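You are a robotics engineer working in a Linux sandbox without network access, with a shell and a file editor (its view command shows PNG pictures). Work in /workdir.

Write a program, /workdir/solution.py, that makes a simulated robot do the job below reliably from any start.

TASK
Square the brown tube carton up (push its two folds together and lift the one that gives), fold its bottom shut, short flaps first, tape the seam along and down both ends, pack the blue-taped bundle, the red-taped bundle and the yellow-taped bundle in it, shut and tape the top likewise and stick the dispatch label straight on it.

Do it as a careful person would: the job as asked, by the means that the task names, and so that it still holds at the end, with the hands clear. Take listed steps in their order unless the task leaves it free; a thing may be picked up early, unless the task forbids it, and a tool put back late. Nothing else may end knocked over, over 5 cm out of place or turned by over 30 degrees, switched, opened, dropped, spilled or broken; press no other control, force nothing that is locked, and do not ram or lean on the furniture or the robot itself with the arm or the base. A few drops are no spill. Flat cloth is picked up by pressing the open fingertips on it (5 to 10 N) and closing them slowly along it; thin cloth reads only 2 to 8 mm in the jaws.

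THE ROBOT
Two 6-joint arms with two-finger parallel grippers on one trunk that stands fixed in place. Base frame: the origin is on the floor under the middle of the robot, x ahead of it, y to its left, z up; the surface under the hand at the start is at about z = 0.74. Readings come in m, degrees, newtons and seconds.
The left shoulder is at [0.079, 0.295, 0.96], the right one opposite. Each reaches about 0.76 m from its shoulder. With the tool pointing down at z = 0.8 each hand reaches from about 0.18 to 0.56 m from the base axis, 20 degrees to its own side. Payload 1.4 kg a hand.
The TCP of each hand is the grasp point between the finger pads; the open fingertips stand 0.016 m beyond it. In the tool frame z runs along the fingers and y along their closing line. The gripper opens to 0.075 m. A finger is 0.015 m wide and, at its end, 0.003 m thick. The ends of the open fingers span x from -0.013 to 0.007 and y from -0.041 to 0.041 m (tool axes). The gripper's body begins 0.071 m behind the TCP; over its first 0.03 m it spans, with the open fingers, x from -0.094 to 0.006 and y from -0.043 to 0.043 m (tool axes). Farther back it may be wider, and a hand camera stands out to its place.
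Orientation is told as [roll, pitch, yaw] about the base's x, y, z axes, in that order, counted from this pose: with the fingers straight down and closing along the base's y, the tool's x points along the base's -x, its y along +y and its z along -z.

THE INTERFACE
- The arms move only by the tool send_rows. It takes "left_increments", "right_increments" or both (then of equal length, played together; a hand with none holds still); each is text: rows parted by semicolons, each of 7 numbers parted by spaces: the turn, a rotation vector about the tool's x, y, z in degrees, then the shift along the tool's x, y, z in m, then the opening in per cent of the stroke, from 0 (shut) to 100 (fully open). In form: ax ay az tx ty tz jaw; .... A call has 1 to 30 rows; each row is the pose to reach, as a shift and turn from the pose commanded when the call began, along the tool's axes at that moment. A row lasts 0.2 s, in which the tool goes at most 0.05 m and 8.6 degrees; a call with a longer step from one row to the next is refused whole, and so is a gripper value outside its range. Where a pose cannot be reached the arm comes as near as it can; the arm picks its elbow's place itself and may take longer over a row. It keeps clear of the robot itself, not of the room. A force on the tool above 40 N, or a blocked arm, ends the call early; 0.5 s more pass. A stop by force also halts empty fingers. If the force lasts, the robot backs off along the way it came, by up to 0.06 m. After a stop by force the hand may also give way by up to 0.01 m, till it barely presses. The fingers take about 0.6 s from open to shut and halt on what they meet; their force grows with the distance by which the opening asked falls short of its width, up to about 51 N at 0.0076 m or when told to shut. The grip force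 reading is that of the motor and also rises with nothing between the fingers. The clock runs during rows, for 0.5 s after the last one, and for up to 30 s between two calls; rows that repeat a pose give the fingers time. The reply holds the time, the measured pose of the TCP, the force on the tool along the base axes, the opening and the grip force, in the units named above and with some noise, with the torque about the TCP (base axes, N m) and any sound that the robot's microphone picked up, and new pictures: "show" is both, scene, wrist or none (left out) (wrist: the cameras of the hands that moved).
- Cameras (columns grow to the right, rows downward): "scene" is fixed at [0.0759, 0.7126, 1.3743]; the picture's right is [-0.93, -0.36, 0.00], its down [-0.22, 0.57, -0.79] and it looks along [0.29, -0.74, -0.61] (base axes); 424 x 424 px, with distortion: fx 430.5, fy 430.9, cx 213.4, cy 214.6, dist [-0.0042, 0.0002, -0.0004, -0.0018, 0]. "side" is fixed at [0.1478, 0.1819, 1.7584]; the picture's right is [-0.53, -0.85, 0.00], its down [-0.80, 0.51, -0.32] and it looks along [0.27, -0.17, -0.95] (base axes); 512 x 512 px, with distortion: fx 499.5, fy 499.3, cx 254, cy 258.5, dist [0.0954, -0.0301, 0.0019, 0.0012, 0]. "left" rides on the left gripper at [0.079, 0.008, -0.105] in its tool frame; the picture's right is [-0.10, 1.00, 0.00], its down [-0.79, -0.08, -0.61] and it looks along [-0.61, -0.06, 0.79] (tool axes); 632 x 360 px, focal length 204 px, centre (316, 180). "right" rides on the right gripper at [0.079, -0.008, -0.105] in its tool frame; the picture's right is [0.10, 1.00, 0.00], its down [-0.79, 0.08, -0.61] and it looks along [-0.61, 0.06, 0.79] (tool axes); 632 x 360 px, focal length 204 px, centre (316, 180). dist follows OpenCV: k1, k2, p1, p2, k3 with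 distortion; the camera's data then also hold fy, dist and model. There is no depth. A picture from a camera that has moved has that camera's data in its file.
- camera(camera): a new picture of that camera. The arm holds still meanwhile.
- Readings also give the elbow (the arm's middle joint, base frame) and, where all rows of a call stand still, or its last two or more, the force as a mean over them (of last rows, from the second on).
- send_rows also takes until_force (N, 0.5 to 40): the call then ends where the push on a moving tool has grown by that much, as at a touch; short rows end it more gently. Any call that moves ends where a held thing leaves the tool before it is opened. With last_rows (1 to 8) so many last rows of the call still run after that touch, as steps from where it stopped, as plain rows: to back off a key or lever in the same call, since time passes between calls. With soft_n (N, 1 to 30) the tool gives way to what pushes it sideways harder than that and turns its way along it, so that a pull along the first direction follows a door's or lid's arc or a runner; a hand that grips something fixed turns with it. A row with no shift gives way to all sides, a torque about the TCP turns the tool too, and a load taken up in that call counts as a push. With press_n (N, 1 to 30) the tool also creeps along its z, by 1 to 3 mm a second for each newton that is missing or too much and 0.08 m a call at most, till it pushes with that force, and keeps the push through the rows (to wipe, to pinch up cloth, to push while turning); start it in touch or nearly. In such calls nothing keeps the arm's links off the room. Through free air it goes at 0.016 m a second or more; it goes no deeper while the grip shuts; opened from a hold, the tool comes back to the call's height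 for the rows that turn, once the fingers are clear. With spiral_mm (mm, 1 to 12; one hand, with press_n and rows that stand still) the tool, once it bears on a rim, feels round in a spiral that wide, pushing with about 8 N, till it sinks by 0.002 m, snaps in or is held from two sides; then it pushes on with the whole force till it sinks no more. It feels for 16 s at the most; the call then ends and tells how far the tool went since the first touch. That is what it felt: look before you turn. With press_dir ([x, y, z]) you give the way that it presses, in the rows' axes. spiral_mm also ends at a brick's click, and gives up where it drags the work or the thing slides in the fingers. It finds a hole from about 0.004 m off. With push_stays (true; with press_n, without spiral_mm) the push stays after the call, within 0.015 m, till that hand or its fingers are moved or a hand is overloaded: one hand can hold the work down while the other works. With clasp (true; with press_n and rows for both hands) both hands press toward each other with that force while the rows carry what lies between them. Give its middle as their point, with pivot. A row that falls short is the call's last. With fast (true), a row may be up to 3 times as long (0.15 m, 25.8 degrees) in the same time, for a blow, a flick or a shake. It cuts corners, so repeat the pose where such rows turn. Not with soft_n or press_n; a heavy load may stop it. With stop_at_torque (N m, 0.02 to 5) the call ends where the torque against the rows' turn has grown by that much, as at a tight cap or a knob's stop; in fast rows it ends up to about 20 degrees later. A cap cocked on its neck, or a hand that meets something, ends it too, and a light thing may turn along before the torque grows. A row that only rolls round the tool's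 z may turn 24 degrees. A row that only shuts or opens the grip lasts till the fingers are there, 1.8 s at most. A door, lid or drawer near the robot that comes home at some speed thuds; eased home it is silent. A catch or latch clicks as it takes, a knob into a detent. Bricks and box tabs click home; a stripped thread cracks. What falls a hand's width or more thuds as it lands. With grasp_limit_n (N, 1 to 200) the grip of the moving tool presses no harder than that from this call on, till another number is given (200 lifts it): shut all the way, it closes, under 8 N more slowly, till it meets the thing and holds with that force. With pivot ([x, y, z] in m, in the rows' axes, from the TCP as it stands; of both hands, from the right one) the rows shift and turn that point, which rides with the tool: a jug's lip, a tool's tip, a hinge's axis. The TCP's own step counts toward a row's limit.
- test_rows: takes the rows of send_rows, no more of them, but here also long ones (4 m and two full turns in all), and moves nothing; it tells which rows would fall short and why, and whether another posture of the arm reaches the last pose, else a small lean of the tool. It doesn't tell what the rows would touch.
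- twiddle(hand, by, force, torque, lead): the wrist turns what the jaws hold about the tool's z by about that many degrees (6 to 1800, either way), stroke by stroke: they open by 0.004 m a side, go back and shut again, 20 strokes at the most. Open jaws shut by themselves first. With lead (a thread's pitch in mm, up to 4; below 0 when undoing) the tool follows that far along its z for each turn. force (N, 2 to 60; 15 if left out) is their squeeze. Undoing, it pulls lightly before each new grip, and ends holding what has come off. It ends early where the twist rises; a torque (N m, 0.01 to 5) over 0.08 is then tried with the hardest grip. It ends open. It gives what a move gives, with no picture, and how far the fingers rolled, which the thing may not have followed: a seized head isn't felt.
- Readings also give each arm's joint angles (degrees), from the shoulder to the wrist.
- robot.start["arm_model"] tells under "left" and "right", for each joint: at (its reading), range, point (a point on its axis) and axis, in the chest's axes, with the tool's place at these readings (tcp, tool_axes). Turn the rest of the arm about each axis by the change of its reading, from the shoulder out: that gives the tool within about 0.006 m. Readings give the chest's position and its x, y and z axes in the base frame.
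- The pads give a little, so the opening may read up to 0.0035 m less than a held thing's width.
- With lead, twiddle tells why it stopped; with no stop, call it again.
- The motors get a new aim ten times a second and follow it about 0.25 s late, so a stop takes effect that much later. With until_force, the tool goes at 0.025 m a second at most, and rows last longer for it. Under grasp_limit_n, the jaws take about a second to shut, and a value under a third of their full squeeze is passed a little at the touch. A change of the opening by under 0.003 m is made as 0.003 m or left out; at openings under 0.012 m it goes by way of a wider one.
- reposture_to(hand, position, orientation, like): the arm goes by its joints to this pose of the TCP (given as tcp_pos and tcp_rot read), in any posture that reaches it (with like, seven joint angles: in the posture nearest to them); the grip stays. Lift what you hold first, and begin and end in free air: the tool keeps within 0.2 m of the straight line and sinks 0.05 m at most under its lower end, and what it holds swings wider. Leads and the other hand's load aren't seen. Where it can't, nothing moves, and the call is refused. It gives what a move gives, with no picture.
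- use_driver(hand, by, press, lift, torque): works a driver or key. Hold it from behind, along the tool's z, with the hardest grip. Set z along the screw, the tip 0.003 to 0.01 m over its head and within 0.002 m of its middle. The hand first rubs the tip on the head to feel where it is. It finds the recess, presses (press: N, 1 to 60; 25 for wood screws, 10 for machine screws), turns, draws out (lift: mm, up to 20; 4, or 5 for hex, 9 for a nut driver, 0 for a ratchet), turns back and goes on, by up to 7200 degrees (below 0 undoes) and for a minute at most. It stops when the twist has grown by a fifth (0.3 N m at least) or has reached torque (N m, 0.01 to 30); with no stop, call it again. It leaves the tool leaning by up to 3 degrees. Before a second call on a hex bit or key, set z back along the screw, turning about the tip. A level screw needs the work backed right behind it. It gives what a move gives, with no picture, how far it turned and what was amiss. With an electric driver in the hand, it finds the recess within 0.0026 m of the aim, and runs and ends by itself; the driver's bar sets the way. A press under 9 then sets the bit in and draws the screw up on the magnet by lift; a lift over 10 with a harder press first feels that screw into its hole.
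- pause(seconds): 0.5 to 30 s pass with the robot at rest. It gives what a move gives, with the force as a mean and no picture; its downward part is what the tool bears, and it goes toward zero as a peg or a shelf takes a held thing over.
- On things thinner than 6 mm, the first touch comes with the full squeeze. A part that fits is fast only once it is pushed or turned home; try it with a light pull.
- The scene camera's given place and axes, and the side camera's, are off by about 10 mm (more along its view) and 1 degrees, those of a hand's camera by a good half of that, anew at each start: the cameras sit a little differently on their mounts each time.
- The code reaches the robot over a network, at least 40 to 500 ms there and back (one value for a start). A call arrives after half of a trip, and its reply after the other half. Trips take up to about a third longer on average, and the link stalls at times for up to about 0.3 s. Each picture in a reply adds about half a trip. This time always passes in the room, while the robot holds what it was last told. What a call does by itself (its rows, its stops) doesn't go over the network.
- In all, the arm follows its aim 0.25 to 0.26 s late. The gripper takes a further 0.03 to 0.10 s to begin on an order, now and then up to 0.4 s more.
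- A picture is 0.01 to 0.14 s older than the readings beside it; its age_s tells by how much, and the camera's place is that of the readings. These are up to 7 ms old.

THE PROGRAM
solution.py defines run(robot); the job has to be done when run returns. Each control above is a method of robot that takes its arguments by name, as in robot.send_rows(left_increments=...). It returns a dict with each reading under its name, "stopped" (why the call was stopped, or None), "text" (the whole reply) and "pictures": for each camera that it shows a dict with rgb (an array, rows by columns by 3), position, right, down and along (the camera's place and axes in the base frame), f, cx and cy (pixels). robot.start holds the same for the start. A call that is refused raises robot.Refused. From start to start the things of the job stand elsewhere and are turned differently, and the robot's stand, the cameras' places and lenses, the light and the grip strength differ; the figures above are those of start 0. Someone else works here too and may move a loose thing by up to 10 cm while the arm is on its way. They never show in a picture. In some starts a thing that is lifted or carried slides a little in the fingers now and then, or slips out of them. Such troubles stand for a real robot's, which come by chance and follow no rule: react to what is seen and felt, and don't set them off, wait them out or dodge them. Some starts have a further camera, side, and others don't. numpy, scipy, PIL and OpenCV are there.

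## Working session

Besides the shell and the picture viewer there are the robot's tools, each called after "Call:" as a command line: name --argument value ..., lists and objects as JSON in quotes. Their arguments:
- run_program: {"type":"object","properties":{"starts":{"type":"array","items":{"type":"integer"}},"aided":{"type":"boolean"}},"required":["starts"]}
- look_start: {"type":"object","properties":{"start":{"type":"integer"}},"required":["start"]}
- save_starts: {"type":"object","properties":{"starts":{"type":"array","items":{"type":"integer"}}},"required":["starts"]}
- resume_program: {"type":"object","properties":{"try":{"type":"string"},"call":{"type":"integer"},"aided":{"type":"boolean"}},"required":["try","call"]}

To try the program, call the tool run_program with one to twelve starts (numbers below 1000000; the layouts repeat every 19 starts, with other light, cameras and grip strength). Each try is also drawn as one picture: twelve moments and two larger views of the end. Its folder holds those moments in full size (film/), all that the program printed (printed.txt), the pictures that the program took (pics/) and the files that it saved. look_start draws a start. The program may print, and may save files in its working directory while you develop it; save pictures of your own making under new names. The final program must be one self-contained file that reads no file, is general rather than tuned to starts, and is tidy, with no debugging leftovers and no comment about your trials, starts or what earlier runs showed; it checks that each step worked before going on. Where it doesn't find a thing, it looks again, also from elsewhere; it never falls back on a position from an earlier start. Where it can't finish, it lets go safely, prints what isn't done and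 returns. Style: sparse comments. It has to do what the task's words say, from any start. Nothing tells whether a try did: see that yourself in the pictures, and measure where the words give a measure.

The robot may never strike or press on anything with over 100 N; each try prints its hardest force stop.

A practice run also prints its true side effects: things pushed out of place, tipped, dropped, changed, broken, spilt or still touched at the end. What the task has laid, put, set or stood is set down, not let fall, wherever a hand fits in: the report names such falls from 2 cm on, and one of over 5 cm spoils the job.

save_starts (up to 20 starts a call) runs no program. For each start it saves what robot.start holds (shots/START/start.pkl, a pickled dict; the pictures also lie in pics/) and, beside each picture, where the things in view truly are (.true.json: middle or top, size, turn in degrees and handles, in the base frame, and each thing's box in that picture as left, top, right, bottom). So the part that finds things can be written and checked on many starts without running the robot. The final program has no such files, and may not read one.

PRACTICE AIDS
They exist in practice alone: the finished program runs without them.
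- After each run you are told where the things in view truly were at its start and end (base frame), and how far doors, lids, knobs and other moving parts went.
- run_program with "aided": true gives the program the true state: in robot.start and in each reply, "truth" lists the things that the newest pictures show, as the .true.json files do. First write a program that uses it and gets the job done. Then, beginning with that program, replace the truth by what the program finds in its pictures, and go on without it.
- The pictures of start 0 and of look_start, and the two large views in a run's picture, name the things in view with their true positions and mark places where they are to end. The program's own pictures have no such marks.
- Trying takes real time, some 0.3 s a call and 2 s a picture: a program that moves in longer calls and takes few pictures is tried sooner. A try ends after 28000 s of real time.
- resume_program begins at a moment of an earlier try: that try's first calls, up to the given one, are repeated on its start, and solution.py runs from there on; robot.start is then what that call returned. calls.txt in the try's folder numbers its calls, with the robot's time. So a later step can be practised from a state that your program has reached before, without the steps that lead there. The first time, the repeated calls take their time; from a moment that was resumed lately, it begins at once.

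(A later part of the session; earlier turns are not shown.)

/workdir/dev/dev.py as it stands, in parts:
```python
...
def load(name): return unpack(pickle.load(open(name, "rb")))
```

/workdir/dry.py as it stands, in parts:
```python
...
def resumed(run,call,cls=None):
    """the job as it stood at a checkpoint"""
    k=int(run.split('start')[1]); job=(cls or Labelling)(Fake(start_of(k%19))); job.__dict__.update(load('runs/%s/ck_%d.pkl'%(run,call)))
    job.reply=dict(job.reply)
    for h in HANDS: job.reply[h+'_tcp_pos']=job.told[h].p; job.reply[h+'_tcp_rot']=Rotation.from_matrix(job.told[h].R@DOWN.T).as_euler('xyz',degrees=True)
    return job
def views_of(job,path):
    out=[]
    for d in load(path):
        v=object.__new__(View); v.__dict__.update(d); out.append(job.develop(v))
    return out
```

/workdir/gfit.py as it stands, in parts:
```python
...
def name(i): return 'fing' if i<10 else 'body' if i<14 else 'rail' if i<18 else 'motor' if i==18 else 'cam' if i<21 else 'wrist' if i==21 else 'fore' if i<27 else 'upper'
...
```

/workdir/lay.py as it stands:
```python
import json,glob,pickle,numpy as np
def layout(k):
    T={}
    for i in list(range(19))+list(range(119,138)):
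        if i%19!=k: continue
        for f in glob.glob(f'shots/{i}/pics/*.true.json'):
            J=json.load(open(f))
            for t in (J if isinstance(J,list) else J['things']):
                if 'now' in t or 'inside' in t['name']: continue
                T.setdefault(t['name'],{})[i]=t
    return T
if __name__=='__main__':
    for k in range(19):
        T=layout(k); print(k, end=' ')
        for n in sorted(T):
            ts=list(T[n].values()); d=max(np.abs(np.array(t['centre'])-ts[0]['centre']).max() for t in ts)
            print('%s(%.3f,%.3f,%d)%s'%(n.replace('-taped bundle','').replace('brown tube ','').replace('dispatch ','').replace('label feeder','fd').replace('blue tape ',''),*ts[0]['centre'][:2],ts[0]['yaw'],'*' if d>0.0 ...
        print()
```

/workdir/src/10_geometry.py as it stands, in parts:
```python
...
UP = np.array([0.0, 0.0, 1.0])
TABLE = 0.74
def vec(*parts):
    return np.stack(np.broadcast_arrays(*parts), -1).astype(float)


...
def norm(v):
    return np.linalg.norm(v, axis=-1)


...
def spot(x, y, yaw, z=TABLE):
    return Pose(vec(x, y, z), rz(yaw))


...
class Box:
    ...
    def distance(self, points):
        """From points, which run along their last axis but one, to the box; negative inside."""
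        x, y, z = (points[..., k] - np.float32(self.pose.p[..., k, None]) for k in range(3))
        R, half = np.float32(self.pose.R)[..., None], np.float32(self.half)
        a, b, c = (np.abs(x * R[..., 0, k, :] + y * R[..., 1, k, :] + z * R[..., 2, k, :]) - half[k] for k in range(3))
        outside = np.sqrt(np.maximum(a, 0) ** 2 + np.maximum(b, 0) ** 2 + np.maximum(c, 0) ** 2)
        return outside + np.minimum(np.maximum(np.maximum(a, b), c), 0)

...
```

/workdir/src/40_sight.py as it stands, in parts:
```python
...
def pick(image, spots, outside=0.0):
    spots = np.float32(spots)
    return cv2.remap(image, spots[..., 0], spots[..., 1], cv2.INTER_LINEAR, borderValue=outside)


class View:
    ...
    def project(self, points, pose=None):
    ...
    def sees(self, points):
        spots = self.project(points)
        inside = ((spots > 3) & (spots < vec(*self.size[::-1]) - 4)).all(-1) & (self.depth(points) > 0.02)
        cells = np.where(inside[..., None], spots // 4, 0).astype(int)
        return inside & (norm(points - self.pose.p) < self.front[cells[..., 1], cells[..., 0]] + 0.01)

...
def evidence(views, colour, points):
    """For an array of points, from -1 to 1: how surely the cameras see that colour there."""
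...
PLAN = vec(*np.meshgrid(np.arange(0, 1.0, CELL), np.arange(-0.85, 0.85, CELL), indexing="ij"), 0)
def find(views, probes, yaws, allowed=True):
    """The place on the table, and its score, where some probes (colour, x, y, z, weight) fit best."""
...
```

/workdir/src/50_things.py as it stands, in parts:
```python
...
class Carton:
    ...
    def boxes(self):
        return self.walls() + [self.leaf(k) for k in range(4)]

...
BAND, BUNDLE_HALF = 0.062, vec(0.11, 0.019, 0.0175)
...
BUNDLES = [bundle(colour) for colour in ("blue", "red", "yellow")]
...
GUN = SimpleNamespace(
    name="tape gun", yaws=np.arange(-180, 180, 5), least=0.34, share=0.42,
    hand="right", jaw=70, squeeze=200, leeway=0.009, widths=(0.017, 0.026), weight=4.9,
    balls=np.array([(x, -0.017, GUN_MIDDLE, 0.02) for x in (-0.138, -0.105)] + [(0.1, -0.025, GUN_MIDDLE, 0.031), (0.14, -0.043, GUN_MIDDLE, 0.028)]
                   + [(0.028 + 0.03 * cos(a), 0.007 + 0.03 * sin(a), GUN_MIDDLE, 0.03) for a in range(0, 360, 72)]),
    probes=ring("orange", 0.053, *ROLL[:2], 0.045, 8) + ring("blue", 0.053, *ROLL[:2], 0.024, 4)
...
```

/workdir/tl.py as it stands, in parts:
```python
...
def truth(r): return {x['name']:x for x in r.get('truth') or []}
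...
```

```bash
cd /workdir && ./rg 135_start25 150 200 230 | head -60; cat dev/dev.py | head -120
```

```text
 151 R[329 -352 803.1] f[0.2 -0.8 0.9] r1 w45.1 
 156 inspect True L(0.458 -0.050 -95.1) c2 f[1 0 2 1] share [0.91] n 499 true(0.465 -0.043 0.742 -95.0)
 157 L[467 79 744.5] f[-0.2 0.3 0.2] r5 w0.0 R[432 -319 758.0] f[0.1 0.2 -0.3] r1 w45.1 
 158 L[468 81 746.9] f[-0.1 0.4 1.] r8 w0.0 
 159 L[467 79 747.4] f[-0. -0.3 -0.2] r2 w0.0 
 160 L[465 85 736.5] f[0.1 -0.5 -4.8] r7 w0.0 
 161 L[464 82 738.1] f[0. -4.1 -2.8] r5 w0.0 R[442 -245 862.4] f[0.2 4.9 -2.3] r5 w45.5 car(467 -32 761 -94) lw28
 <162 stopped in row 4 (right hand): the held thing left the tool
 162 L[465 84 738.0] f[0. 0. 0.] r2 w0.0 R[444 -237 886.5] f[0. 0. 0.] r1 w42.0 car(468 -26 782 -94) lw15
 162 TROUBLE in move: a move was cut short (stopped in row 4 (right hand): the hel
 162 FREE_HANDS t=286
 164 L[464 112 805.9] f[0.1 0.9 1.6] r7 w0.0 car(466 -22 780 -93)
 183 TROUBLE in locate: the carton cannot be made out
 183 FREE_HANDS t=326
 191 locate None L(0.449 -0.010 -101.6) c3 f[-4 -2 -1 2] share [0.52, 0.52, 0.52, 0.99, 0.31, 0.56, 0.98, 0.99] n 752 true(0.454 -0.003 0.742 -100.0)
 191 OPEN_UP t=356
 191 plan squaring -23 [left_tilt=10.1 left_camera=-0.776 right_tilt=-0.0464 right_camera=0.109 lean=30] 0.4s
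 191 plan cracking 6 [end=-0.8 pin_at=-0.031 pin_turn=23 pin_tilt=8.97 camera=0.976 swing=20.4 lean=43.7] 0.5s
 191 plan grasping 55 [facing=0.686 lean=10.9 along=-0.0001 bend=15.2] 0.1s
 191 spot (0.456 -0.066 -93.0) 12 11.3s
 191 SLIDE (0.456 -0.066 -93.0) t=356
 191 plan sliding 25 [left_along=0.000189 left_yaw=-44 left_lean=14.8 right_along=-0.000242 right_yaw=45.6 right_lean=15] 0.5s
 193 R[383 -241 926.6] f[-0. -0.1 0.1] r1 w0.0 car(454 -3 742 -100) lw4
 198 inspect True L(0.449 -0.008 -101.7) c4 f[-4 -2 0 0] share [0.88] n 639 true(0.454 -0.003 0.742 -100.0)
 199 L[463 77 746.3] f[0.4 -0.2 -4.8] r9 w0.0 R[427 -111 754.0] f[0.8 0.6 -7.6] r8 w0.0 lw2
 200 L[460 17 747.4] f[-0.2 -2.1 -4.6] r6 w0.0 R[452 -174 754.2] f[1.4 -1. -7.5] r7 w0.0 car(465 -60 742 -93)


# ======================= development aids
import pickle, time, sys, zlib, base64
np.set_printoptions(precision=3, suppress=True, linewidth=200)
TRUTH = {}
STD = ("time_s", "left_", "right_", "chest ", "left joints allow", "right joints allow", "stops so far", "taken")
class Spy:
    def __init__(self, robot, n=0):
        self.r = robot; self.start = robot.start; self.Refused = robot.Refused; self.n = n; self.t = 0; self.eat(robot.start)
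    def eat(self, r):
        t = r.get("truth") or []
        if isinstance(t, dict): t = t.get("things", t)
        for x in t: TRUTH[x["name"]] = dict(x, n=self.n)
        self.t = r.get("time_s", self.t)
    def __getattr__(self, name):
        f = getattr(self.r, name)
        def g(**kw):
            self.n += 1
            try: r = f(**kw)
            except self.Refused as e: log("   <%d %s> REFUSED %s" % (self.n, name, e)); raise
            self.eat(r)
            extra = [l for l in r["text"].split("\n") if l and not l.startswith(STD)]
            if extra: log("   <%d %s> %s" % (self.n, name, " | ".join(extra)[:130]))
            return r
        return g
def log(*a):
    with open("log.txt", "a") as f: print(*a, file=f)
def show(P):
    return "(%.4f %.4f %.4f|%.1f)" % (*P.p, P.yaw)
def state_of(job):
    return {k: v for k, v in job.__dict__.items() if k not in ("robot", "reply", "first_views", "views")}
def plain(views):
    return [{k: v for k, v in view.__dict__.items() if k not in ("rgb", "tints", "front")} for view in views]
def pack(o):
    if isinstance(o, (Pose, Box)) or type(o).__name__ in ("Carton", "Lying"): return ("@", type(o).__name__, pack(o.__dict__))
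    if isinstance(o, dict): return {k: pack(v) for k, v in o.items()}
    if isinstance(o, list): return [pack(v) for v in o]
    return o
def unpack(o):
    if isinstance(o, tuple) and len(o) == 3 and isinstance(o[0], str) and o[0] == "@":
        x = object.__new__(globals()[o[1]]); x.__dict__.update(unpack(o[2])); return x
    if isinstance(o, dict): return {k: unpack(v) for k, v in o.items()}
    if isinstance(o, list): return [unpack(v) for v in o]
    return o
def save(name, o): pickle.dump(pack(o), open(name, "wb"))
def load(name): return unpack(pickle.load(open(name, "rb")))
```

```bash
cd /workdir && for s in 19 20 22 25 26 27 28 29 30 31 34; do echo "== $s"; f=$(ls runs/135_start$s/log.txt 2>/dev/null || ls -d runs/135_start$s*/log.txt); awk '/SQUARE t=/{c=0;p=1} p&&/^ *[0-9]+ L\[.*R\[/{c++; if(c>=2&&c<=4)print} /held thing left/{print}' $f | cut -c1-170 | head -14; done 2>&1 | head -120
```

```text
== 19
   <527 send_rows> stopped in row 1 (left hand): the held thing left the tool; the commanded pose is now the measured one
== 20
== 22
== 25
   <162 send_rows> stopped in row 4 (right hand): the held thing left the tool; the commanded pose is now the measured one
   <240 send_rows> stopped in row 5 (right hand): the held thing left the tool; the commanded pose is now the measured one
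   <250 send_rows> stopped in row 5 (right hand): the held thing left the tool; the commanded pose is now the measured one
== 26
== 27
== 28
== 29
== 30
== 31
== 34
   <150 send_rows> stopped in row 5 (right hand): the held thing left the tool; the commanded pose is now the measured one
   <230 send_rows> stopped in row 4 (right hand): the held thing left the tool; the commanded pose is now the measured one
```

```bash
cd /workdir && cat rg; cat dev/runner.py; for s in 19 20 22 25 27 28 29 30 31 34; do echo "== $s"; ./rg 135_start$s 0 330 200 | awk '/plan squaring/{p=1;c=0} p&&/^ *[0-9]+ L\[.*R\[.*lw/{c++; if(c<=3)print} /inspect/{if(p&&c==0)l=$0} /CRACK|SLIDE/{p=0}' | sed 's/ r[0-9]* w[0-9.]*//g' | cut -c1-130| head -8; done 2>&1 | head -80
```

```text
#!/bin/bash
# rg RUN FROM TO [width] : the log between two calls
awk -v a=$2 -v b=$3 '{n=$1; sub(/^</,"",n); n+=0; if(n>=a&&n<=b) print}' runs/$1/log.txt | sed 's/; the commanded pose is now the measured one//; s/send_rows> //; s/  */ /g; s/\[ /[/g; s/ \]/]/g' | grep -v "${5:-^NOTHING}" | cut -c1-${4:-150}
import traceback, os, re
def sp(P): return "(%.3f %.3f %.1f)" % (*P.p[:2], P.yaw)
def sc(c): return "%s%s c%.0f f%s" % (type(c).__name__[0], sp(c.at), c.corner, np.round(c.flaps).astype(int))
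def tru(name):
    t = TRUTH.get(name); return "" if not t else "true(%.3f %.3f %.3f %.1f)" % (*t["centre"], t["yaw"])
BEFORE = {}
def changes():
    out = []
    for n, t in sorted(TRUTH.items()):
        if "now" in t and "back wall" not in n and "right wall" not in n: k, v = "".join(w[0] for w in n.split()[3:5]), np.array([t["now"]]); lim = 1.5
        elif "yaw" in t and "inside" not in n and "leaflet" not in n: k, v = n.split()[-1][:3] if "bundle" not in n else n[0], np.array([*np.multiply(t["centre"], 1000), 2 * t["yaw"]]); lim = 2
        else: continue
        if k not in BEFORE or np.abs(BEFORE[k] - v).max() > lim:
            BEFORE[k] = v; out.append(k + ("%.0f" % v[0] if len(v) == 1 else "(%.0f %.0f %.0f %.0f)" % (*v[:3], v[3] / 2)))
    return " ".join(out)
def overlay(name, views, shapes):
    ims = []
    for v in views:
        im = np.uint8(np.clip(v.rgb[..., ::-1], 0, 255)).copy()
        for col, sol in shapes:
            s = outline(v, sol)
            if len(s):
                for p in v.project(between(np.vstack(sol), s)): cv2.circle(im, tuple(np.round(p).astype(int)), 1, (0, 255, 0), -1)
        ims.append(cv2.resize(im, None, fx=360 / im.shape[0], fy=360 / im.shape[0]))
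    cv2.imwrite(name + ".jpg", np.hstack(ims))
def instrument(job, robot):
    cls = type(job); last = {}
    def wrap_(name, before=None, after=None):
        f = getattr(cls, name)
        def g(self, *a, **k):
            if before: before(name, a, k)
            t = time.process_time()
            try: r = f(self, *a, **k)
            except Trouble as e:
                if not getattr(e, "seen", 0): log("%4d  TROUBLE in %s: %s" % (robot.n, name, str(e)[:60])); e.seen = 1
                raise
            if after: after(name, a, r, time.process_time() - t)
            return r
        setattr(cls, name, g)
    def checkpoint(name, a, k):
        log("%4d %s %s  t=%.0f" % (robot.n, name.upper(), " ".join(sp(x) if isinstance(x, Pose) else getattr(x, "name", str(x)[:20]) for x in a), robot.t))
        save("ck_%d.pkl" % robot.n, state_of(job))
    def shot(name, a, r, t): last.setdefault("v", []).extend(r)
    def fresh(name, a, k): last["v"] = []
    def fitted(name, a, r, t): last["fit"] = r; last.setdefault("shares", []).append(float(round(r.share, 2)))
    def seen(name, a, r, t):
        log("%4d   %s %s %s share %s n %d %s" % (robot.n, name, r, sc(job.carton), last.pop("shares")[-8:], last["fit"].matched, tru("brown tube carton")))
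        overlay("o_%04d" % robot.n, last["v"][-4:], job.carton.shapes()); save("v_%d.pkl" % robot.n, plain(last["v"]))
    def checked(name, a, r, t):
        n = {"label": "dispatch label", "tape gun": "blue tape gun"}.get(a[0].name, a[0].name.replace(" ", "-taped "))
        log("%4d   %s %s %s %s %s" % (robot.n, name, a[0].name, r, sp(job.at[a[0].name]), tru(n)))
        overlay("o_%04d" % robot.n, last["v"][-4:], a[0].shapes(job.at[a[0].name]))
    def gripped(name, a, r, t):
        th = a[0]; at = job.tool(th.hand) @ job.grips[th.name].inv(); n = {"tape gun": "blue tape gun"}.get(th.name, th.name.replace(" ", "-taped "))
        log("%4d   grip %s %s share %.2f n %d est %s %s tilt %s" % (robot.n, th.name, np.round(r.values * (1000, 1000, 1000, 1, 1, 1), 1), r.share, r.matched, np.round(at @ vec(0, 0, 0.029 if th is GUN else 0.0175), 3), tru(n), TRUTH.get(n, {}).get("tilt")))
        overlay("o_%04d" % robot.n, last["v"][-4:], th.shapes(at))
    def result(name, a, r, t): log("%4d   %s %s" % (robot.n, name, sp(r) if isinstance(r, Pose) else (np.round(r.values, 3), round(r.share, 2)) if hasattr(r, "values") else r), tru("dispatch label") if "label" in name else "")
    adjust_ = adjust
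    def adjusted(*a, **k): r = adjust_(*a, **k); last["fits"] = last.get("fits", [])[-4:] + [r]; return r
    globals()["adjust"] = adjusted; check_grip = cls.check_grip
    def regripped(self, th, *h):
        try: return check_grip(self, th, *h)
        except Trouble:
            log("%4d   fits %s" % (robot.n, [(np.round(r.values * (1000, 1000, 1000, 1, 1, 1))[::2].tolist(), round(float(r.share), 2), int(r.matched)) for r in last["fits"] if len(r.values) == 6])); save("v_%d.pkl" % robot.n, plain(last["v"])); save("ck_%d.pkl" % robot.n, state_of(job)); raise
    cls.check_grip = regripped
    wrap_("check_grip", fresh, gripped)
    for name in ("taped", "sight_gun", "shows_inside", "label_shows", "label_in_hand"): wrap_(name, None, result)
    def planned(name, a, r, t): log("%4d   plan %s %.0f [%s] %.1fs" % (robot.n, a[0].__name__, r.ease, " ".join("%s=%.3g" % kv for kv in vars(r.c).items() if kv[0] != "ease"), t))
    def spotted(name, a, r, t): log("%4d   spot %s %.0f %.1fs" % (robot.n, sp(r[0]), r[1], t))
    send = cls.send
    def told(self, rows, again=True, **o):
        count = len(next(iter(rows.values()))); step = (CHUNK if last.get("drawing") or not TAPE_ONLY else 0) or count
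        for i in range(0, count, step):
            try: send(self, {h: r[i:i + step] for h, r in rows.items()}, again, **o, **(dict(show=SHOW) if CHUNK and SHOW and not last.get("going") else {}))
            finally:
                for th in (GUN, *BUNDLES):
                    t = TRUTH.get({"tape gun": "blue tape gun"}.get(th.name, th.name.replace(" ", "-taped ")))
                    if th.name not in self.grips or not t or t["n"] != robot.n: last.pop(th.name, 0) if th.name not in self.grips else 0; continue
                    p = 1000 * (self.tool(th.hand).inv() @ np.array(t["centre"])); w = 1000 * self.width(th.hand)
                    p0, w0 = last.setdefault(th.name, (p, w))
                    if 1.5 < abs(w - w0) < 6 or w < 10: log("%4d   SLID %s %s w%.1f -> %s w%.1f" % (robot.n, th.name, p0.round(), w0, p.round(), w)); last[th.name] = (p, w)
                if VERBOSE and last.get("drawing") and GUN.name in self.grips:
                    g, b = TRUTH["blue tape gun"], dict(TRUTH["brown tube carton"]); b["top"] = min([b["centre"] + rz(b["yaw"]) @ (0, s, 0) for s in (0.0818, -0.0818)], key=lambda p: norm(p - self.carton.at.p)); est = self.tool("right") @ self.grips[GUN.name].inv()
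                    n = est.R[:, 2]; v = np.subtract(g["centre"], g["handles"][0]); v = unit(v - n * (v @ n)); R = np.column_stack([v, np.cross(n, v), n]) @ rz(-10.38)
                    F = spot(*b["top"][:2], self.carton.at.yaw + wrap(b["yaw"] - self.carton.at.yaw, 180), self.carton.frame.p[2]); G = F.inv() @ Pose(g["centre"], R); E = self.carton.frame.inv() @ est
                    hh = lambda G: np.degrees(np.arctan2(-G.R[2, 0], -G.R[0, 0]))
                    log("%4d     true %s h%.0f n%s | est %s h%.0f | f%s" % (robot.n, np.round(1000 * (G @ ROLLER)).astype(int), hh(G), np.round(np.degrees(G.R[::2, 2])).astype(int), np.round(1000 * (E @ NOSE)).astype(int), hh(E),
                        np.round(F.R.T @ self.felt("right", self.grips[GUN.name].inv() @ NOSE), 1)), re.sub(r"gun\(.*?\)", "", changes()))
                elif VERBOSE and not last.get("going"):
                    log("%4d     " % robot.n + " ".join("%s%s f%s r%.0f w%.1f" % (h[0].upper(), "[%.0f %.0f %.1f]" % tuple(1000 * (self.tool(h) @ TIP)), np.round(self.felt(h), 1), norm(self.reply[h + "_force"]), 1000 * self.width(h)) for h in rows),
                        changes())
    cls.send = told; go = cls.go
    def going(self, *a, **k):
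        last["going"] = 1
        try: go(self, *a, **k)
        finally: last["going"] = 0
    cls.go = going
    draw = cls.draw
    def drawing(self, *a, **k):
        last["drawing"] = 1
        try: return draw(self, *a, **k)
        finally: last["drawing"] = 0
    cls.draw = drawing
    for name in CHECKPOINTS:
        if hasattr(cls, name): wrap_(name, checkpoint)
    def surveyed(name, a, r, t): log("  ".join("%s %s" % (n, sp(p)) for n, p in job.at.items()))
    def keep(name, a, r, t): save("v_survey.pkl", plain(a[0]))
    def spied(name, a, r, t): save("v_survey.pkl", plain(a[1])) if "footing" not in vars(job) and a[0] is LEAFLET or a[0].name not in job.at and r is None else 0
    wrap_("survey", None, surveyed); wrap_("map_table", None, keep); wrap_("spy", None, spied); wrap_("shoot", None, shot); wrap_("fit", None, fitted); wrap_("inspect", fresh, seen); wrap_("locate", fresh, seen)
    wrap_("check", fresh, checked); wrap_("best", None, planned); wrap_("best_spot", None, spotted); wrap_("go"); wrap_("stand_by"); wrap_("move")
TAPE_ONLY = 1
CHECKPOINTS = "lay_tape survey park open_up slide crack square stand crease trap roll_in haul flatten spread turn_gun tape shift topple put_in stick take_label lay_label wipe free_hands drag finish".split()
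def run(robot):
    _, STAGES, FIRST, STATE = min(CASES, key=lambda c: abs(c[0] - robot.start['time_s']))
    robot = Spy(robot, FIRST); job = JOB(robot)
    if STATE: job.__dict__.update(unpack(pickle.loads(zlib.decompress(base64.b64decode(STATE)))))
    instrument(job, robot); t = time.process_time()
    try:
        for stage in STAGES:
            log("%4d == %s" % (robot.n, stage)); save("ck_%d.pkl" % robot.n, state_of(job)); exec(stage if "(" in stage else "job.%s()" % stage)
    except Trouble as e: print("TROUBLE", stage, e)
    except Exception: print(traceback.format_exc()[-900:])
    log("%4d END t=%.0f cpu=%.0f MB=%.0f" % (robot.n, robot.t, time.process_time() - t, __import__("resource").getrusage(0).ru_maxrss / 1e3)); save("ck_%d.pkl" % robot.n, state_of(job)); save("truth.pkl", TRUTH)
== 19
 246 L[470 266 736.1] f[-0.2 -4. -2.1] R[431 -52 864.2] f[-0.3 3.2 -0.1] car(453 154 742 -96) fb0 lw50
 247 L[472 271 736.3] f[1.1 -2.3 -2.5] R[451 106 884.8] f[0.6 2. -5.3] car(452 153 746 -96) lw120
== 20
 153 L[320 269 738.8] f[1. -4.5 -2.7] R[368 -56 853.1] f[-0.7 3.5 1.3] car(347 150 742 -81) lw46
 154 L[319 270 739.1] f[1. -2.7 -2.4] R[345 110 875.0] f[-0.1 0.1 -3.3] lw120
== 22
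 124 L[452 272 740.8] f[1.2 -4. -3.2] R[523 -39 860.8] f[-1.4 2.8 -0.6] car(486 153 742 -76) lw51
 125 L[451 274 740.5] f[0.9 -1.6 -2.5] R[488 119 876.5] f[-0.8 -0.7 -2.8] car(489 156 744 -74) lw120
== 25
 161 L[464 82 738.1] f[0. -4.1 -2.8] R[442 -245 862.4] f[0.2 4.9 -2.3] car(467 -32 761 -94) lw28
 162 L[465 84 738.0] f[0. 0. 0.] R[444 -237 886.5] f[0. 0. 0.] car(468 -26 782 -94) lw15
 239 L[468 81 738.1] f[0. -3.9 -2.5] R[446 -242 861.9] f[-0.3 3.5 -1.1] car(470 -33 753 -94) lw38
 240 L[468 83 738.3] f[0. 0. 0.] R[448 -228 890.1] f[0. 0. 0.] car(470 -31 766 -94) lw36
 319 L[470 76 738.5] f[-0.1 -3.3 -2.4] R[448 -243 863.5] f[-0.3 2.8 -0.6] car(471 -38 750 -94) lw41
 320 L[470 79 737.7] f[1. -1.7 -1.8] R[463 -83 877.6] f[0.1 1.1 -3.7] car(472 -37 743 -94) lw118
== 27
 156 L[319 308 740.0] f[0.4 -4.6 -3.2] R[320 -31 855.3] f[0.2 7.9 -2.7] car(330 182 742 -92) lw43
 157 L[320 309 739.7] f[0.7 -2.5 -2.8] R[322 146 876.4] f[-0.4 0.5 -3.3] ft0 lw119
== 28
 151 L[330 241 738.2] f[0.3 -4.2 -1.8] R[343 -88 864.3] f[0.1 4.8 -2.] car(344 123 758 -87) lw32
 152 L[337 263 738.4] f[2.1 -14.5 -9.5] R[340 80 890.9] f[-0.2 2.4 -6.2] car(348 145 743 -88) lw109
== 29
 152 L[350 341 741.4] f[0.1 -4.1 -3.1] R[344 18 863.8] f[0.1 4.2 -1.4] car(358 217 747 -90) lw44
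 153 L[351 344 741.2] f[0.1 -1.6 -2.4] R[345 182 878.7] f[-0.1 0. -3.3] car(358 219 744 -90) lw121
== 30
 153 L[330 352 742.5] f[1.6 -4.2 -4.] R[427 31 860.3] f[-2.1 6.1 -1.8] car(376 224 742 -73) lw45
 154 L[330 354 742.5] f[1. -2.4 -3.4] R[370 199 875.2] f[-0.1 -0.1 -3.] lw122
== 31
 167 L[455 146 736.6] f[-0.4 -3.9 -1.8] R[421 -176 857.9] f[0.1 3. 0.4] car(428 24 742 -94) lw49
 168 L[456 148 736.2] f[0.9 -2.1 -1.7] R[437 -17 877.5] f[0.9 2.1 -5.2] lt5 lw120
== 34
 148 L[507 93 756.4] f[0.9 -15.8 -10.7] R[473 -177 895.1] f[6.3 18.2 -22.3] b(582 145 758 84) car(506 30 796 -95) lw2
 226 L[498 118 734.8] f[-0.2 -3.3 -2.4] R[442 -201 865.1] f[1. 4.3 -2.1] car(491 10 760 -99) lw30
 227 L[508 147 735.0] f[1.2 -9.8 -4.5] R[486 -101 931.4] f[6.3 21.9 -28.7] b(596 258 758 73) car(509 43 778 -96) lw48
 287 L[485 240 734.4] f[0.5 -3. -1.9] R[513 -79 865.8] f[0. 3.2 -1.] car(502 131 748 -83) lw43
 288 L[488 240 748.5] f[2.7 -2.9 -3.3] R[502 85 885.3] f[-0. 0.5 -4.8] b(619 315 758 68) car(508 132 751 -81) lw122
```

```bash
cd /workdir && ./rg 135_start34 0 152 190 '^ *[0-9]* [LR]\[' | head -50; python3 - <<'E'
import pickle
E
```

```text
 0 == survey
 0 SURVEY t=0
carton (0.421 -0.120 -73.9) tape gun (0.479 -0.504 2.7) red bundle (0.522 0.163 -0.9) yellow bundle (0.433 0.264 -6.7) label (0.661 -0.340 -7.8) leaflet (0.708 -0.029 2.4) blue bundle (0.114
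 61 == clear_table
 61 PARK blue bundle t=98
 61 plan taking 58 [facing=-0.67 lean=4.27] 0.0s
 61 PARK yellow bundle t=98
 61 plan taking 40 [facing=1 lean=0.727] 0.0s
 61 plan taking 40 [facing=1 lean=0.725] 0.0s
 67 check yellow bundle True (0.440 0.256 -5.8) true(0.440 0.264 0.758 -94.0)
 72 grip yellow bundle [0.2 1.2 -4.6 -0.1 1.2 -0.1] share 0.87 n 94 est [0.44 0.256 0.788] true(0.442 0.264 0.786 -94.0) tilt 0
 80 check yellow bundle True (0.412 0.677 -65.5) true(0.402 0.683 0.758 -154.0)
 80 PARK red bundle t=125
 80 plan taking 53 [facing=0.986 lean=7.81] 0.0s
 80 plan taking 53 [facing=0.986 lean=7.81] 0.0s
 84 check red bundle True (0.527 0.156 -1.0) true(0.530 0.165 0.758 -90.0)
 89 grip red bundle [0.9 1.2 -1.2 -0. 1.2 0.4] share 0.63 n 76 est [0.526 0.155 0.786] true(0.530 0.166 0.785 -90.0) tilt 0
 97 check red bundle True (0.349 0.614 114.3) true(0.340 0.621 0.758 25.0)
 97 == square_up
 97 OPEN_UP t=150
 97 plan squaring -9 [left_tilt=0.0686 left_camera=-0.622 right_tilt=0.155 right_camera=0.377 lean=25] 0.5s
 97 plan cracking -11 [end=-0.913 pin_at=0.00172 pin_turn=36 pin_tilt=8.67 camera=-0.772 swing=9.35 lean=36] 0.5s
 97 plan grasping 33 [facing=0.959 lean=-6.74 along=0.0406 bend=16.6] 0.1s
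 97 spot (0.464 -0.082 -103.8) 12 10.8s
 97 SLIDE (0.464 -0.082 -103.8) t=150
 97 plan sliding 39 [left_along=-0.000338 left_yaw=-46.5 left_lean=15.4 right_along=0.000362 right_yaw=39.1 right_lean=14.9] 0.5s
 105 inspect True L(0.421 -0.120 -73.9) c2 f[-1 -2 -1 3] share [0.89] n 639 true(0.432 -0.115 0.742 -73.0)
 112 inspect True L(0.462 -0.080 -99.1) c2 f[-1 -2 -1 4] share [0.88] n 636 true(0.471 -0.076 0.742 -98.0)
 112 OPEN_UP t=183
 112 plan squaring 11 [left_tilt=4.47 left_camera=-0.674 right_tilt=14.1 right_camera=0.573 lean=29.4] 0.4s
 112 plan cracking 15 [end=-0.501 pin_at=-0.0417 pin_turn=21 pin_tilt=9.02 camera=1 swing=2.43 lean=43.8] 0.5s
 112 plan grasping 58 [facing=0.744 lean=9.76 along=-0.000138 bend=15] 0.1s
 112 CRACK t=183
 112 plan cracking 15 [end=-0.501 pin_at=-0.0417 pin_turn=21 pin_tilt=9.02 camera=1 swing=2.43 lean=43.8] 0.5s
 119 inspect True L(0.464 -0.082 -99.1) c0 f[-3 0 1 2] share [0.94] n 642 true(0.471 -0.076 0.742 -98.0)
 135 inspect True L(0.468 -0.072 -101.0) c6 f[-1 4 3 0] share [0.88] n 539 true(0.475 -0.067 0.742 -100.0)
 135 OPEN_UP t=219
 135 plan squaring 11 [left_tilt=4.65 left_camera=-0.709 right_tilt=9.56 right_camera=0.742 lean=29.6] 0.4s
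 135 SQUARE t=219
 135 plan squaring 11 [left_tilt=4.65 left_camera=-0.709 right_tilt=9.56 right_camera=0.742 lean=29.6] 0.4s
 142 inspect True L(0.465 -0.073 -100.5) c6 f[-1 3 -1 1] share [0.84] n 451 true(0.475 -0.067 0.742 -100.0)
 <150 stopped in row 5 (right hand): the held thing left the tool
 150 TROUBLE in move: a move was cut short (stopped in row 5 (right hand): the hel
 150 FREE_HANDS t=253
```

```bash
cd /workdir && cat dry.py | head -80; ./rg 135_start34 0 61 400 '^ *[0-9]* [LR]\[' | head -5; ./rg 135_start33 0 200 400 '^ *[0-9]* [LR]\[' | head; ls runs/135_start33 runs/135_start34 | head -20; python3 -c "
import pickle
for s in (33,34):
    t=pickle.load(open('runs/135_start%d/truth.pkl'%s,'rb'))
    print({k:(v.get('centre'),v.get('yaw')) for k,v in t.items() if 'centre' in v})
" 2>&1 | cut -c1-1200
```

```text
"""offline: plans only, truth layouts"""
from lib import *
from lay import layout
GUNS={0:(0.343,-0.448,5),3:(0.772,-0.074,50),10:(0.343,-0.498,5),11:(0.736,-0.109,50),12:(0.343,-0.598,5),14:(0.343,-0.478,5),15:(0.493,-0.498,5),16:(0.493,-0.498,5),17:(0.393,-0.498,5)}
def world(k,cls):
    job=cls(Fake(start_of(k))); T={n:list(v.values())[0] for n,v in layout(k).items()}
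    g=T.get('blue tape gun'); g=(*g['centre'][:2],g['yaw']) if g else GUNS[k]; job.note(GUN,g); F=spot(g[0],g[1],g[2]-5)
    for b in BUNDLES: t=T[b.name.replace(' ','-taped ')]; job.note(b,(*t['centre'][:2],t['yaw']+90))
    t=T['dispatch label']; job.note(LABEL,(*t['centre'][:2],t['yaw']+90))
    t=T.get('leaflet'); L=spot(*t['centre'][:2],t['yaw']+90) if t and t['centre'][0]>0.3 else F.along(0.32,0.5); L=L.along(-0.096); job.note(LEAFLET,(*L.p[:2],L.yaw))
    job.table=Box(F,(-0.21,-0.23,-1),(0.42,0.82,1)); job.boxes['walls']=[Box(F,(0.4,-2,-1),(1,2,1)),Box(F,(-2,-2,-1),(2,-0.21,1))]
    cells=PLAN+UP*TABLE; m=np.uint8((job.table.distance(cells)<0.005)|(Box(F,(-0.6,0.82,-1),(0.42,1.4,1)).distance(cells)<0.005)&(PLAN[...,0]>0.19))
    job.footing=CELL*(cv2.distanceTransform(m,cv2.DIST_L2,3)-cv2.distanceTransform(1-m,cv2.DIST_L2,3))
    t=T['brown tube carton']; job.place(Lying(spot(*t['centre'][:2],t['yaw']),2)); return job
def cs(c): return ' '.join('%s=%.3g'%(k,v) for k,v in vars(c).items() if k!='ease')
def sp(P): return '(%.2f %.2f %.0f)'%(*P.p[:2],P.yaw)
def parked(job,out):
    for b in sorted(BUNDLES,key=lambda b:-norm(job.at[b.name].p-job.carton.at.p)):
        m=job.best(job.taking,job.at[b.name],b); goal=job.parking_place(b,m.grip)
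        if goal: job.note(b,(*goal.p[:2],goal.yaw)); out.append('%s %.0f l%.0f>%s'%(b.name[0],m.ease,m.c.lean,sp(goal)))
        else: out.append('%s stays %s'%(b.name[0],[int(np.min(x)) for x in job.parking(job.at[b.name],b,m.grip)]))
PARAMS=0
def why(job,method,*given,c=None,below=15):
    """names the low scores of a plan"""
    c=c or job.best(method,*given).c; found=[]; n=[0]; cls=type(job)
    def add(name,s):
        s=np.ravel(s)
        if s.min()<below: found.append('%d:%s@%d=%.0f'%(n[0],name,s.argmin(),s.min()))
    def ball(s,b,first=0):
        d=b.distance(s.centres[...,first:-3,:])-s.radii[first:-3]; return first+d.reshape(-1,d.shape[-1]).min(0).argmin()
    def ease(*st,beside=None,touch=(),avoid=(),without=()):
        n[0]+=1
        for o in (*st[1:],beside):
            if o: add('apart',st[0].apart(o))
        for s in st:
            h=s.hand[0].upper(); q=s.q-job.offset[s.hand]; lim=np.minimum(q-LOW,HIGH-q)
            add(h+'q%d'%(1+lim.reshape(-1,6).min(0).argmin()),5+3*lim.min(-1)); add(h+'reach',4+1500*s.reach)
            for name,g in job.boxes.items():
                if name not in ('carton',*without):
                    for i,b in enumerate(g): add('%s.%d-%s%d'%(h,ball(s,b),name.split()[0],i),s.gap(b))
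            for i,b in enumerate(avoid): add('%s.%d-avoid%d'%(h,ball(s,b),i),s.gap(b))
            for i,b in enumerate((TABLE_TOP,*touch)): add('%s.%d-%s'%(h,ball(s,b,FINGERS),'touch%d'%(i-1) if i else 'table'),s.gap(b,FINGERS))
        return cls.ease(job,*st,beside=beside,touch=touch,avoid=avoid,without=without)
    def room(box,without=()):
        n[0]+=1; keep=job.boxes
        for name,g in keep.items():
            if name not in ('carton',*without): job.boxes={name:g}; add('room-'+name.split()[0],cls.room(job,box))
        job.boxes=keep; return cls.room(job,box,without)
    def support(box): add('support',15+cls.support(job,box)); return cls.support(job,box)
    job.ease,job.room,job.support=ease,room,support
    try: m=method(*given,c)
    finally: del job.ease,job.room,job.support
    return '%s %.0f %s%s'%(method.__name__,np.min(m.ease),'[%s] '%cs(c) if PARAMS else '',' '.join(sorted(found,key=lambda f:float(f.split('=')[1]))[:4]))
def resumed(run,call,cls=None):
    """the job as it stood at a checkpoint"""
    k=int(run.split('start')[1]); job=(cls or Labelling)(Fake(start_of(k%19))); job.__dict__.update(load('runs/%s/ck_%d.pkl'%(run,call)))
    job.reply=dict(job.reply)
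    for h in HANDS: job.reply[h+'_tcp_pos']=job.told[h].p; job.reply[h+'_tcp_rot']=Rotation.from_matrix(job.told[h].R@DOWN.T).as_euler('xyz',degrees=True)
    return job
def views_of(job,path):
    out=[]
    for d in load(path):
        v=object.__new__(View); v.__dict__.update(d); out.append(job.develop(v))
    return out
 0 == survey
 0 SURVEY t=0
carton (0.421 -0.120 -73.9) tape gun (0.479 -0.504 2.7) red bundle (0.522 0.163 -0.9) yellow bundle (0.433 0.264 -6.7) label (0.661 -0.340 -7.8) leaflet (0.708 -0.029 2.4) blue bundle (0.114 0.763 -59.4)
 61 == clear_table
 61 PARK blue bundle t=98
 0 == survey
 0 SURVEY t=0
 71 TROUBLE in survey: not found: blue bundle
 71 END t=106 cpu=12
runs/135_start33:
calls.txt
ck_0.pkl
ck_71.pkl
film
film.png
log.txt
pics
printed.txt
solution.py
truth.pkl
v_survey.pkl

runs/135_start34:
calls.txt
ck_0.pkl
ck_112.pkl
ck_135.pkl
ck_150.pkl
ck_170.pkl
{'brown tube carton': ([0.292, -0.147, 0.742], -76.0), 'blue-taped bundle': ([0.398, 0.022, 0.758], -91.0), 'red-taped bundle': ([0.347, 0.113, 0.758], -91.0), 'yellow-taped bundle': ([0.364, 0.231, 0.758], -56.0), 'dispatch label': ([0.584, -0.354, 0.815], -87.0), 'brown tube carton back wall': ([0.331, -0.302, 0.751], None), 'brown tube carton back top flap': ([0.42, -0.28, 0.751], None), 'brown tube carton left wall': ([0.282, -0.108, 0.748], None), 'brown tube carton front top flap': ([0.381, -0.125, 0.742], None), 'brown tube carton back bottom flap': ([0.242, -0.325, 0.751], None), 'brown tube carton left top flap': ([0.367, -0.087, 0.748], None), 'brown tube carton front bottom flap': ([0.204, -0.169, 0.742], None), 'brown tube carton left bottom flap': ([0.198, -0.13, 0.748], None), 'leaflet': ([0.651, 0.032, 0.873], -90.0), 'label feeder': ([0.61, -0.352, 0.777], -87.0), 'blue tape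 gun': ([0.343, -0.548, 0.769], 5.0), 'ball bearing': ([-0.005, 0.5, 0.744], 180.0), 'brown tube carton right wall': ([0.341, -0.342, 0.745], None), 'brown tube carton right top flap': ([0.426, -0.32, 0.745], None)}
{'brown tube carton': ([0.321, 0.029, 0.792], 89.0), 'blue-taped bundle': ([0.619, 0.316, 0.758], 68.0), 'red-taped bundle': ([0.34, 0.621, 0.758], 25.0), 'yellow-taped bundle': ([0.402, 0.683, 0.758], -154.0), 'dispatch label': ([0.679, -0.331, 0.815], -97.0), 'nylon parts holder': ([0.072, 0.542, 0.756], 180.0), 'slotted rotor': ([0.072, 0.614, 0.785], 0.0), 'brown tube carton back bottom flap': ([0.444, 0.029, 0.742], None), 'blue tape gun': ([0.45, -0.489, 0.769], 36.0), 'brown tube carton back wall': ([0.485, 0.028, 0.792], None), 'brown tube carton front bottom flap': ([0.362, 0.029, 0.742], None), 'leaflet': ([-0.02, 0.876, 0.891], 0.0), 'brown tube carton left bottom flap': ([0.402, -0.053, 0.745], None), 'brown tube carton back top flap': ([0.484, 0.028, 0.884], None), 'brown tube carton left wall': ([0.401, -0.093, 0.792], None), 'brown tube carton left top flap': ([0.401, -0.093, 0.88], None), 'brown tube carton front top flap': ([0.322, 0.029, 0.884], None), 'label feeder': ([0.705, -0.334, 0.777], -97.0), 'ear defenders': ([0.32, 1.05, 0.891], -100.0), 'ball bearing': ([0.145, 0.55, 0.744], -180.0), 'fibre vane': ([0.072, 0.53, 0.755], 0.0), 'brown tube carton right bo
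```

```bash
cd /workdir && cat > t5.py <<'E'
from dry import *
import sys
ims=[]
for run,call in (('135_start33',71),('135_start34',61)):
    job=resumed(run,call); views=views_of(job,'runs/%s/v_survey.pkl'%run); print(len(views),[v.camera[0] for v in views])
    b=BUNDLES[0]
    ev=evidence(views,'blue',PLAN+UP*(TABLE+0.025))
    print(find(views,b.probes,b.yaws))
    tot=np.zeros(PLAN.shape); w=np.zeros(PLAN.shape[:2])
    P=PLAN+UP*(TABLE+0.025)
    for v in views:
        r=P-v.pose.p; ww=v.sees(P)*np.abs(r[...,2])/norm(r)**3; tot+=ww[...,None]*pick(v.rgb,v.project(P)); w+=ww
    im=np.uint8(np.clip(tot/(w[...,None]+1e-6),0,255))[::-1,::-1,::-1]
    e=np.repeat(np.uint8(127+127*ev)[::-1,::-1,None],3,2)
    ims.append(np.hstack([im,e]))
cv2.imwrite('v/m.png',cv2.resize(np.vstack(ims),None,fx=2,fy=2,interpolation=cv2.INTER_NEAREST))
E
./py t5.py
```

```text
42 ['s', 's', 'l', 'l', 'l', 'l', 'l', 'l', 'l', 'l', 'l', 's', 's', 'r', 'r', 'r', 'r', 'r', 'r', 'r', 'r', 'r', 's', 's', 'l', 's', 's', 'r', 's', 's', 'l', 's', 's', 'r', 's', 's', 'l', 's', 's', 'r', 's', 's']
(array([ 0.35 , -0.575, -5.   ]), np.float32(0.5354826))
34 ['s', 's', 'l', 'l', 'l', 'l', 'l', 'l', 'l', 'l', 'l', 's', 's', 'r', 'r', 'r', 'r', 'r', 'r', 'r', 'r', 'r', 's', 's', 'l', 's', 's', 'r', 's', 's', 'l', 's', 's', 'l']
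(array([ 0.485, -0.525,  5.   ]), np.float32(0.55586344))
```

View /workdir/v/m.png

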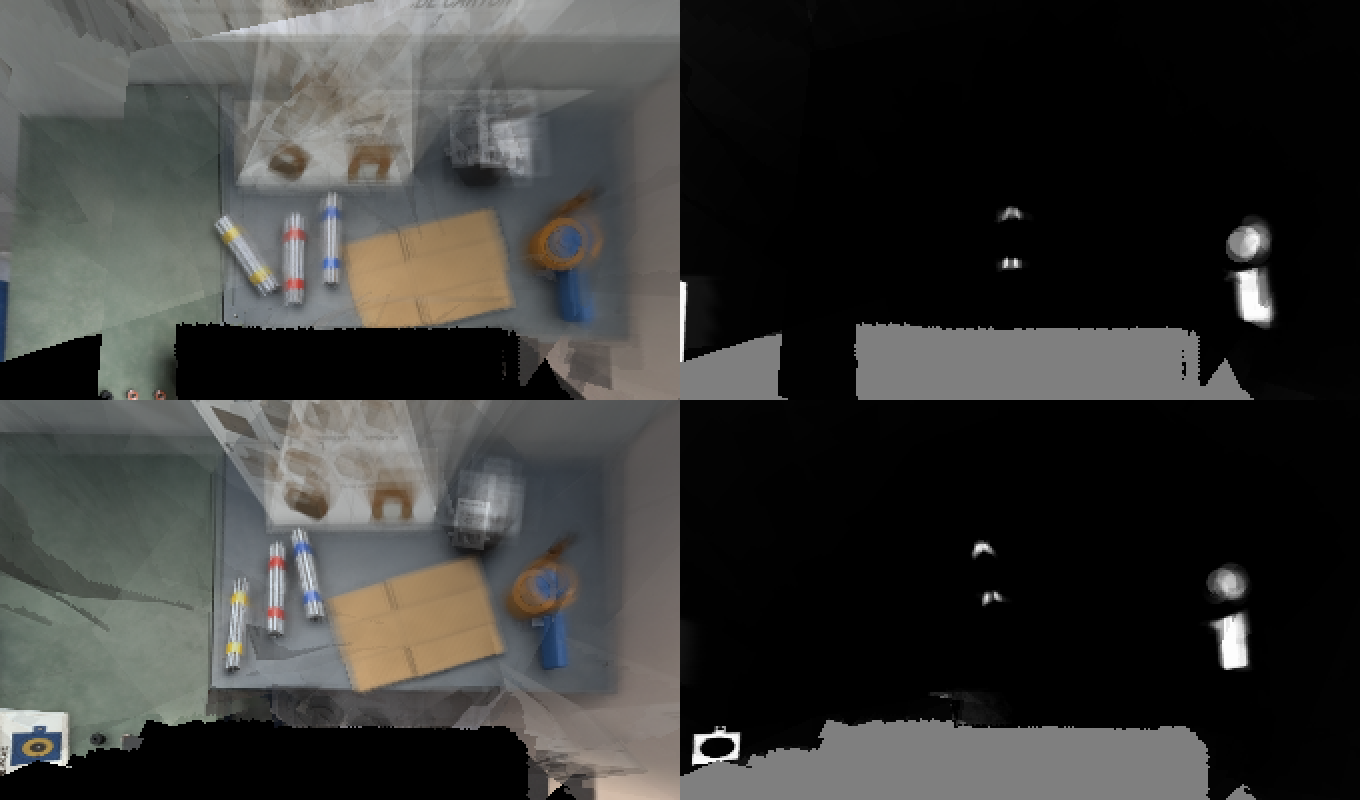

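```bash
cd /workdir && cat > t5.py <<'E'
from dry import *
import sys,glob,os
for s in (19,20,22,25,26,27,28,29,30,31,33,34):
    run='135_start%d'%s; cks=sorted(int(f.split('ck_')[1][:-4]) for f in glob.glob('runs/%s/ck_*.pkl'%run)); call=cks[1]
    job=resumed(run,call); views=views_of(job,'runs/%s/v_survey.pkl'%run)
    T={n:list(v.values())[0] for n,v in layout(s%19).items()}
    out='%d'%s
    for b in BUNDLES:
        t=T[b.name.replace(' ','-taped ')]; near=np.array(t['centre'])
        ok=norm((PLAN-near)[...,:2])<0.04
        v,sc=find(views,b.probes,b.yaws,ok); out+=' %s%.2f'%(b.name[0],sc)
        ok=norm((PLAN-near)[...,:2])>0.2
        for box in job.boxes[GUN.name]: ok&=box.distance(PLAN+UP*(TABLE+0.02))>0.09
        out+='/%.2f'%find(views,b.probes,b.yaws,ok)[1]
        if b.colour=='blue':
            at=spot(*v); pts=at@vec(*np.meshgrid((-BAND-0.005,-BAND+0.005,BAND-0.005,BAND+0.005),(-0.006,0,0.006)),0.028)
            cols=np.vstack([pick(w.rgb,w.project(pts))[w.sees(pts)] for w in views]); c=np.median(cols,0); q=(cols[:,2]-cols[:,0])/(cols.sum(1)+30)
            out+=' band%s %s'%(c.round(),np.percentile(q,(20,50,80)).round(2))
            pts=job.at['carton']@vec(*np.meshgrid(np.linspace(-0.1,0.2,8),(0.16,0.18)),0.0)
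            cols=np.vstack([pick(w.rgb,w.project(pts))[w.sees(pts)] for w in views]); c=np.median(cols,0); q=(cols[:,2]-cols[:,0])/(cols.sum(1)+30)
            out+=' table%s %s'%(c.round(),np.percentile(q,(50,90)).round(2))
    print(out)
E
./py t5.py | sed 's/  */ /g'
```

```text
19 b0.69/0.24 band[ 77. 113. 192.] [0.16 0.27 0.33] table[70. 75. 81.] [0.05 0.06] r0.75/0.18 y0.83/0.18
20 b0.64/0.47 band[ 68. 103. 164.] [0.19 0.28 0.33] table[106. 113. 118.] [0.03 0.05] r0.82/0.25 y0.80/0.25
22 b0.56/0.22 band[ 81. 112. 171.] [0.17 0.24 0.29] table[ 89. 98. 103.] [0.04 0.05] r0.78/0.22 y0.86/0.17
25 b0.76/0.55 band[ 63. 96. 166.] [0.22 0.29 0.34] table[101. 106. 115.] [0.02 0.22] r0.78/0.25 y0.86/0.25
26 b0.77/0.35 band[ 72. 111. 186.] [0.21 0.29 0.32] table[ 94. 101. 106.] [0.04 0.04] r0.87/0.25 y0.90/0.25
27 b0.67/0.32 band[ 77. 108. 175.] [0.2 0.24 0.3 ] table[106. 111. 116.] [0.02 0.03] r0.73/0.32 y0.78/0.32
28 b0.70/0.52 band[ 64. 101. 180.] [0.22 0.31 0.34] table[108. 118. 125.] [0.04 0.05] r0.75/0.22 y0.82/0.22
29 b0.77/0.31 band[ 75. 115. 204.] [0.25 0.3 0.33] table[ 86. 95. 102.] [0.05 0.06] r0.79/0.21 y0.84/0.21
30 b0.43/0.16 band[ 69. 97. 156.] [0.16 0.24 0.3 ] table[ 99. 104. 108.] [0.02 0.04] r0.74/0.16 y0.67/0.16
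31 b0.70/0.53 band[ 64. 100. 170.] [0.19 0.28 0.34] table[109. 115. 120.] [0.03 0.04] r0.82/0.24 y0.86/0.24
33 b0.31/0.31 band[ 73. 104. 171.] [0.14 0.29 0.33] table[ 90. 97. 102.] [0.03 0.05] r0.61/0.25 y0.53/0.25
34 b0.43/0.53 band[ 97. 119. 182.] [0.15 0.21 0.27] table[110. 116. 120.] [0.03 0.04] r0.68/0.23 y0.59/0.41
```

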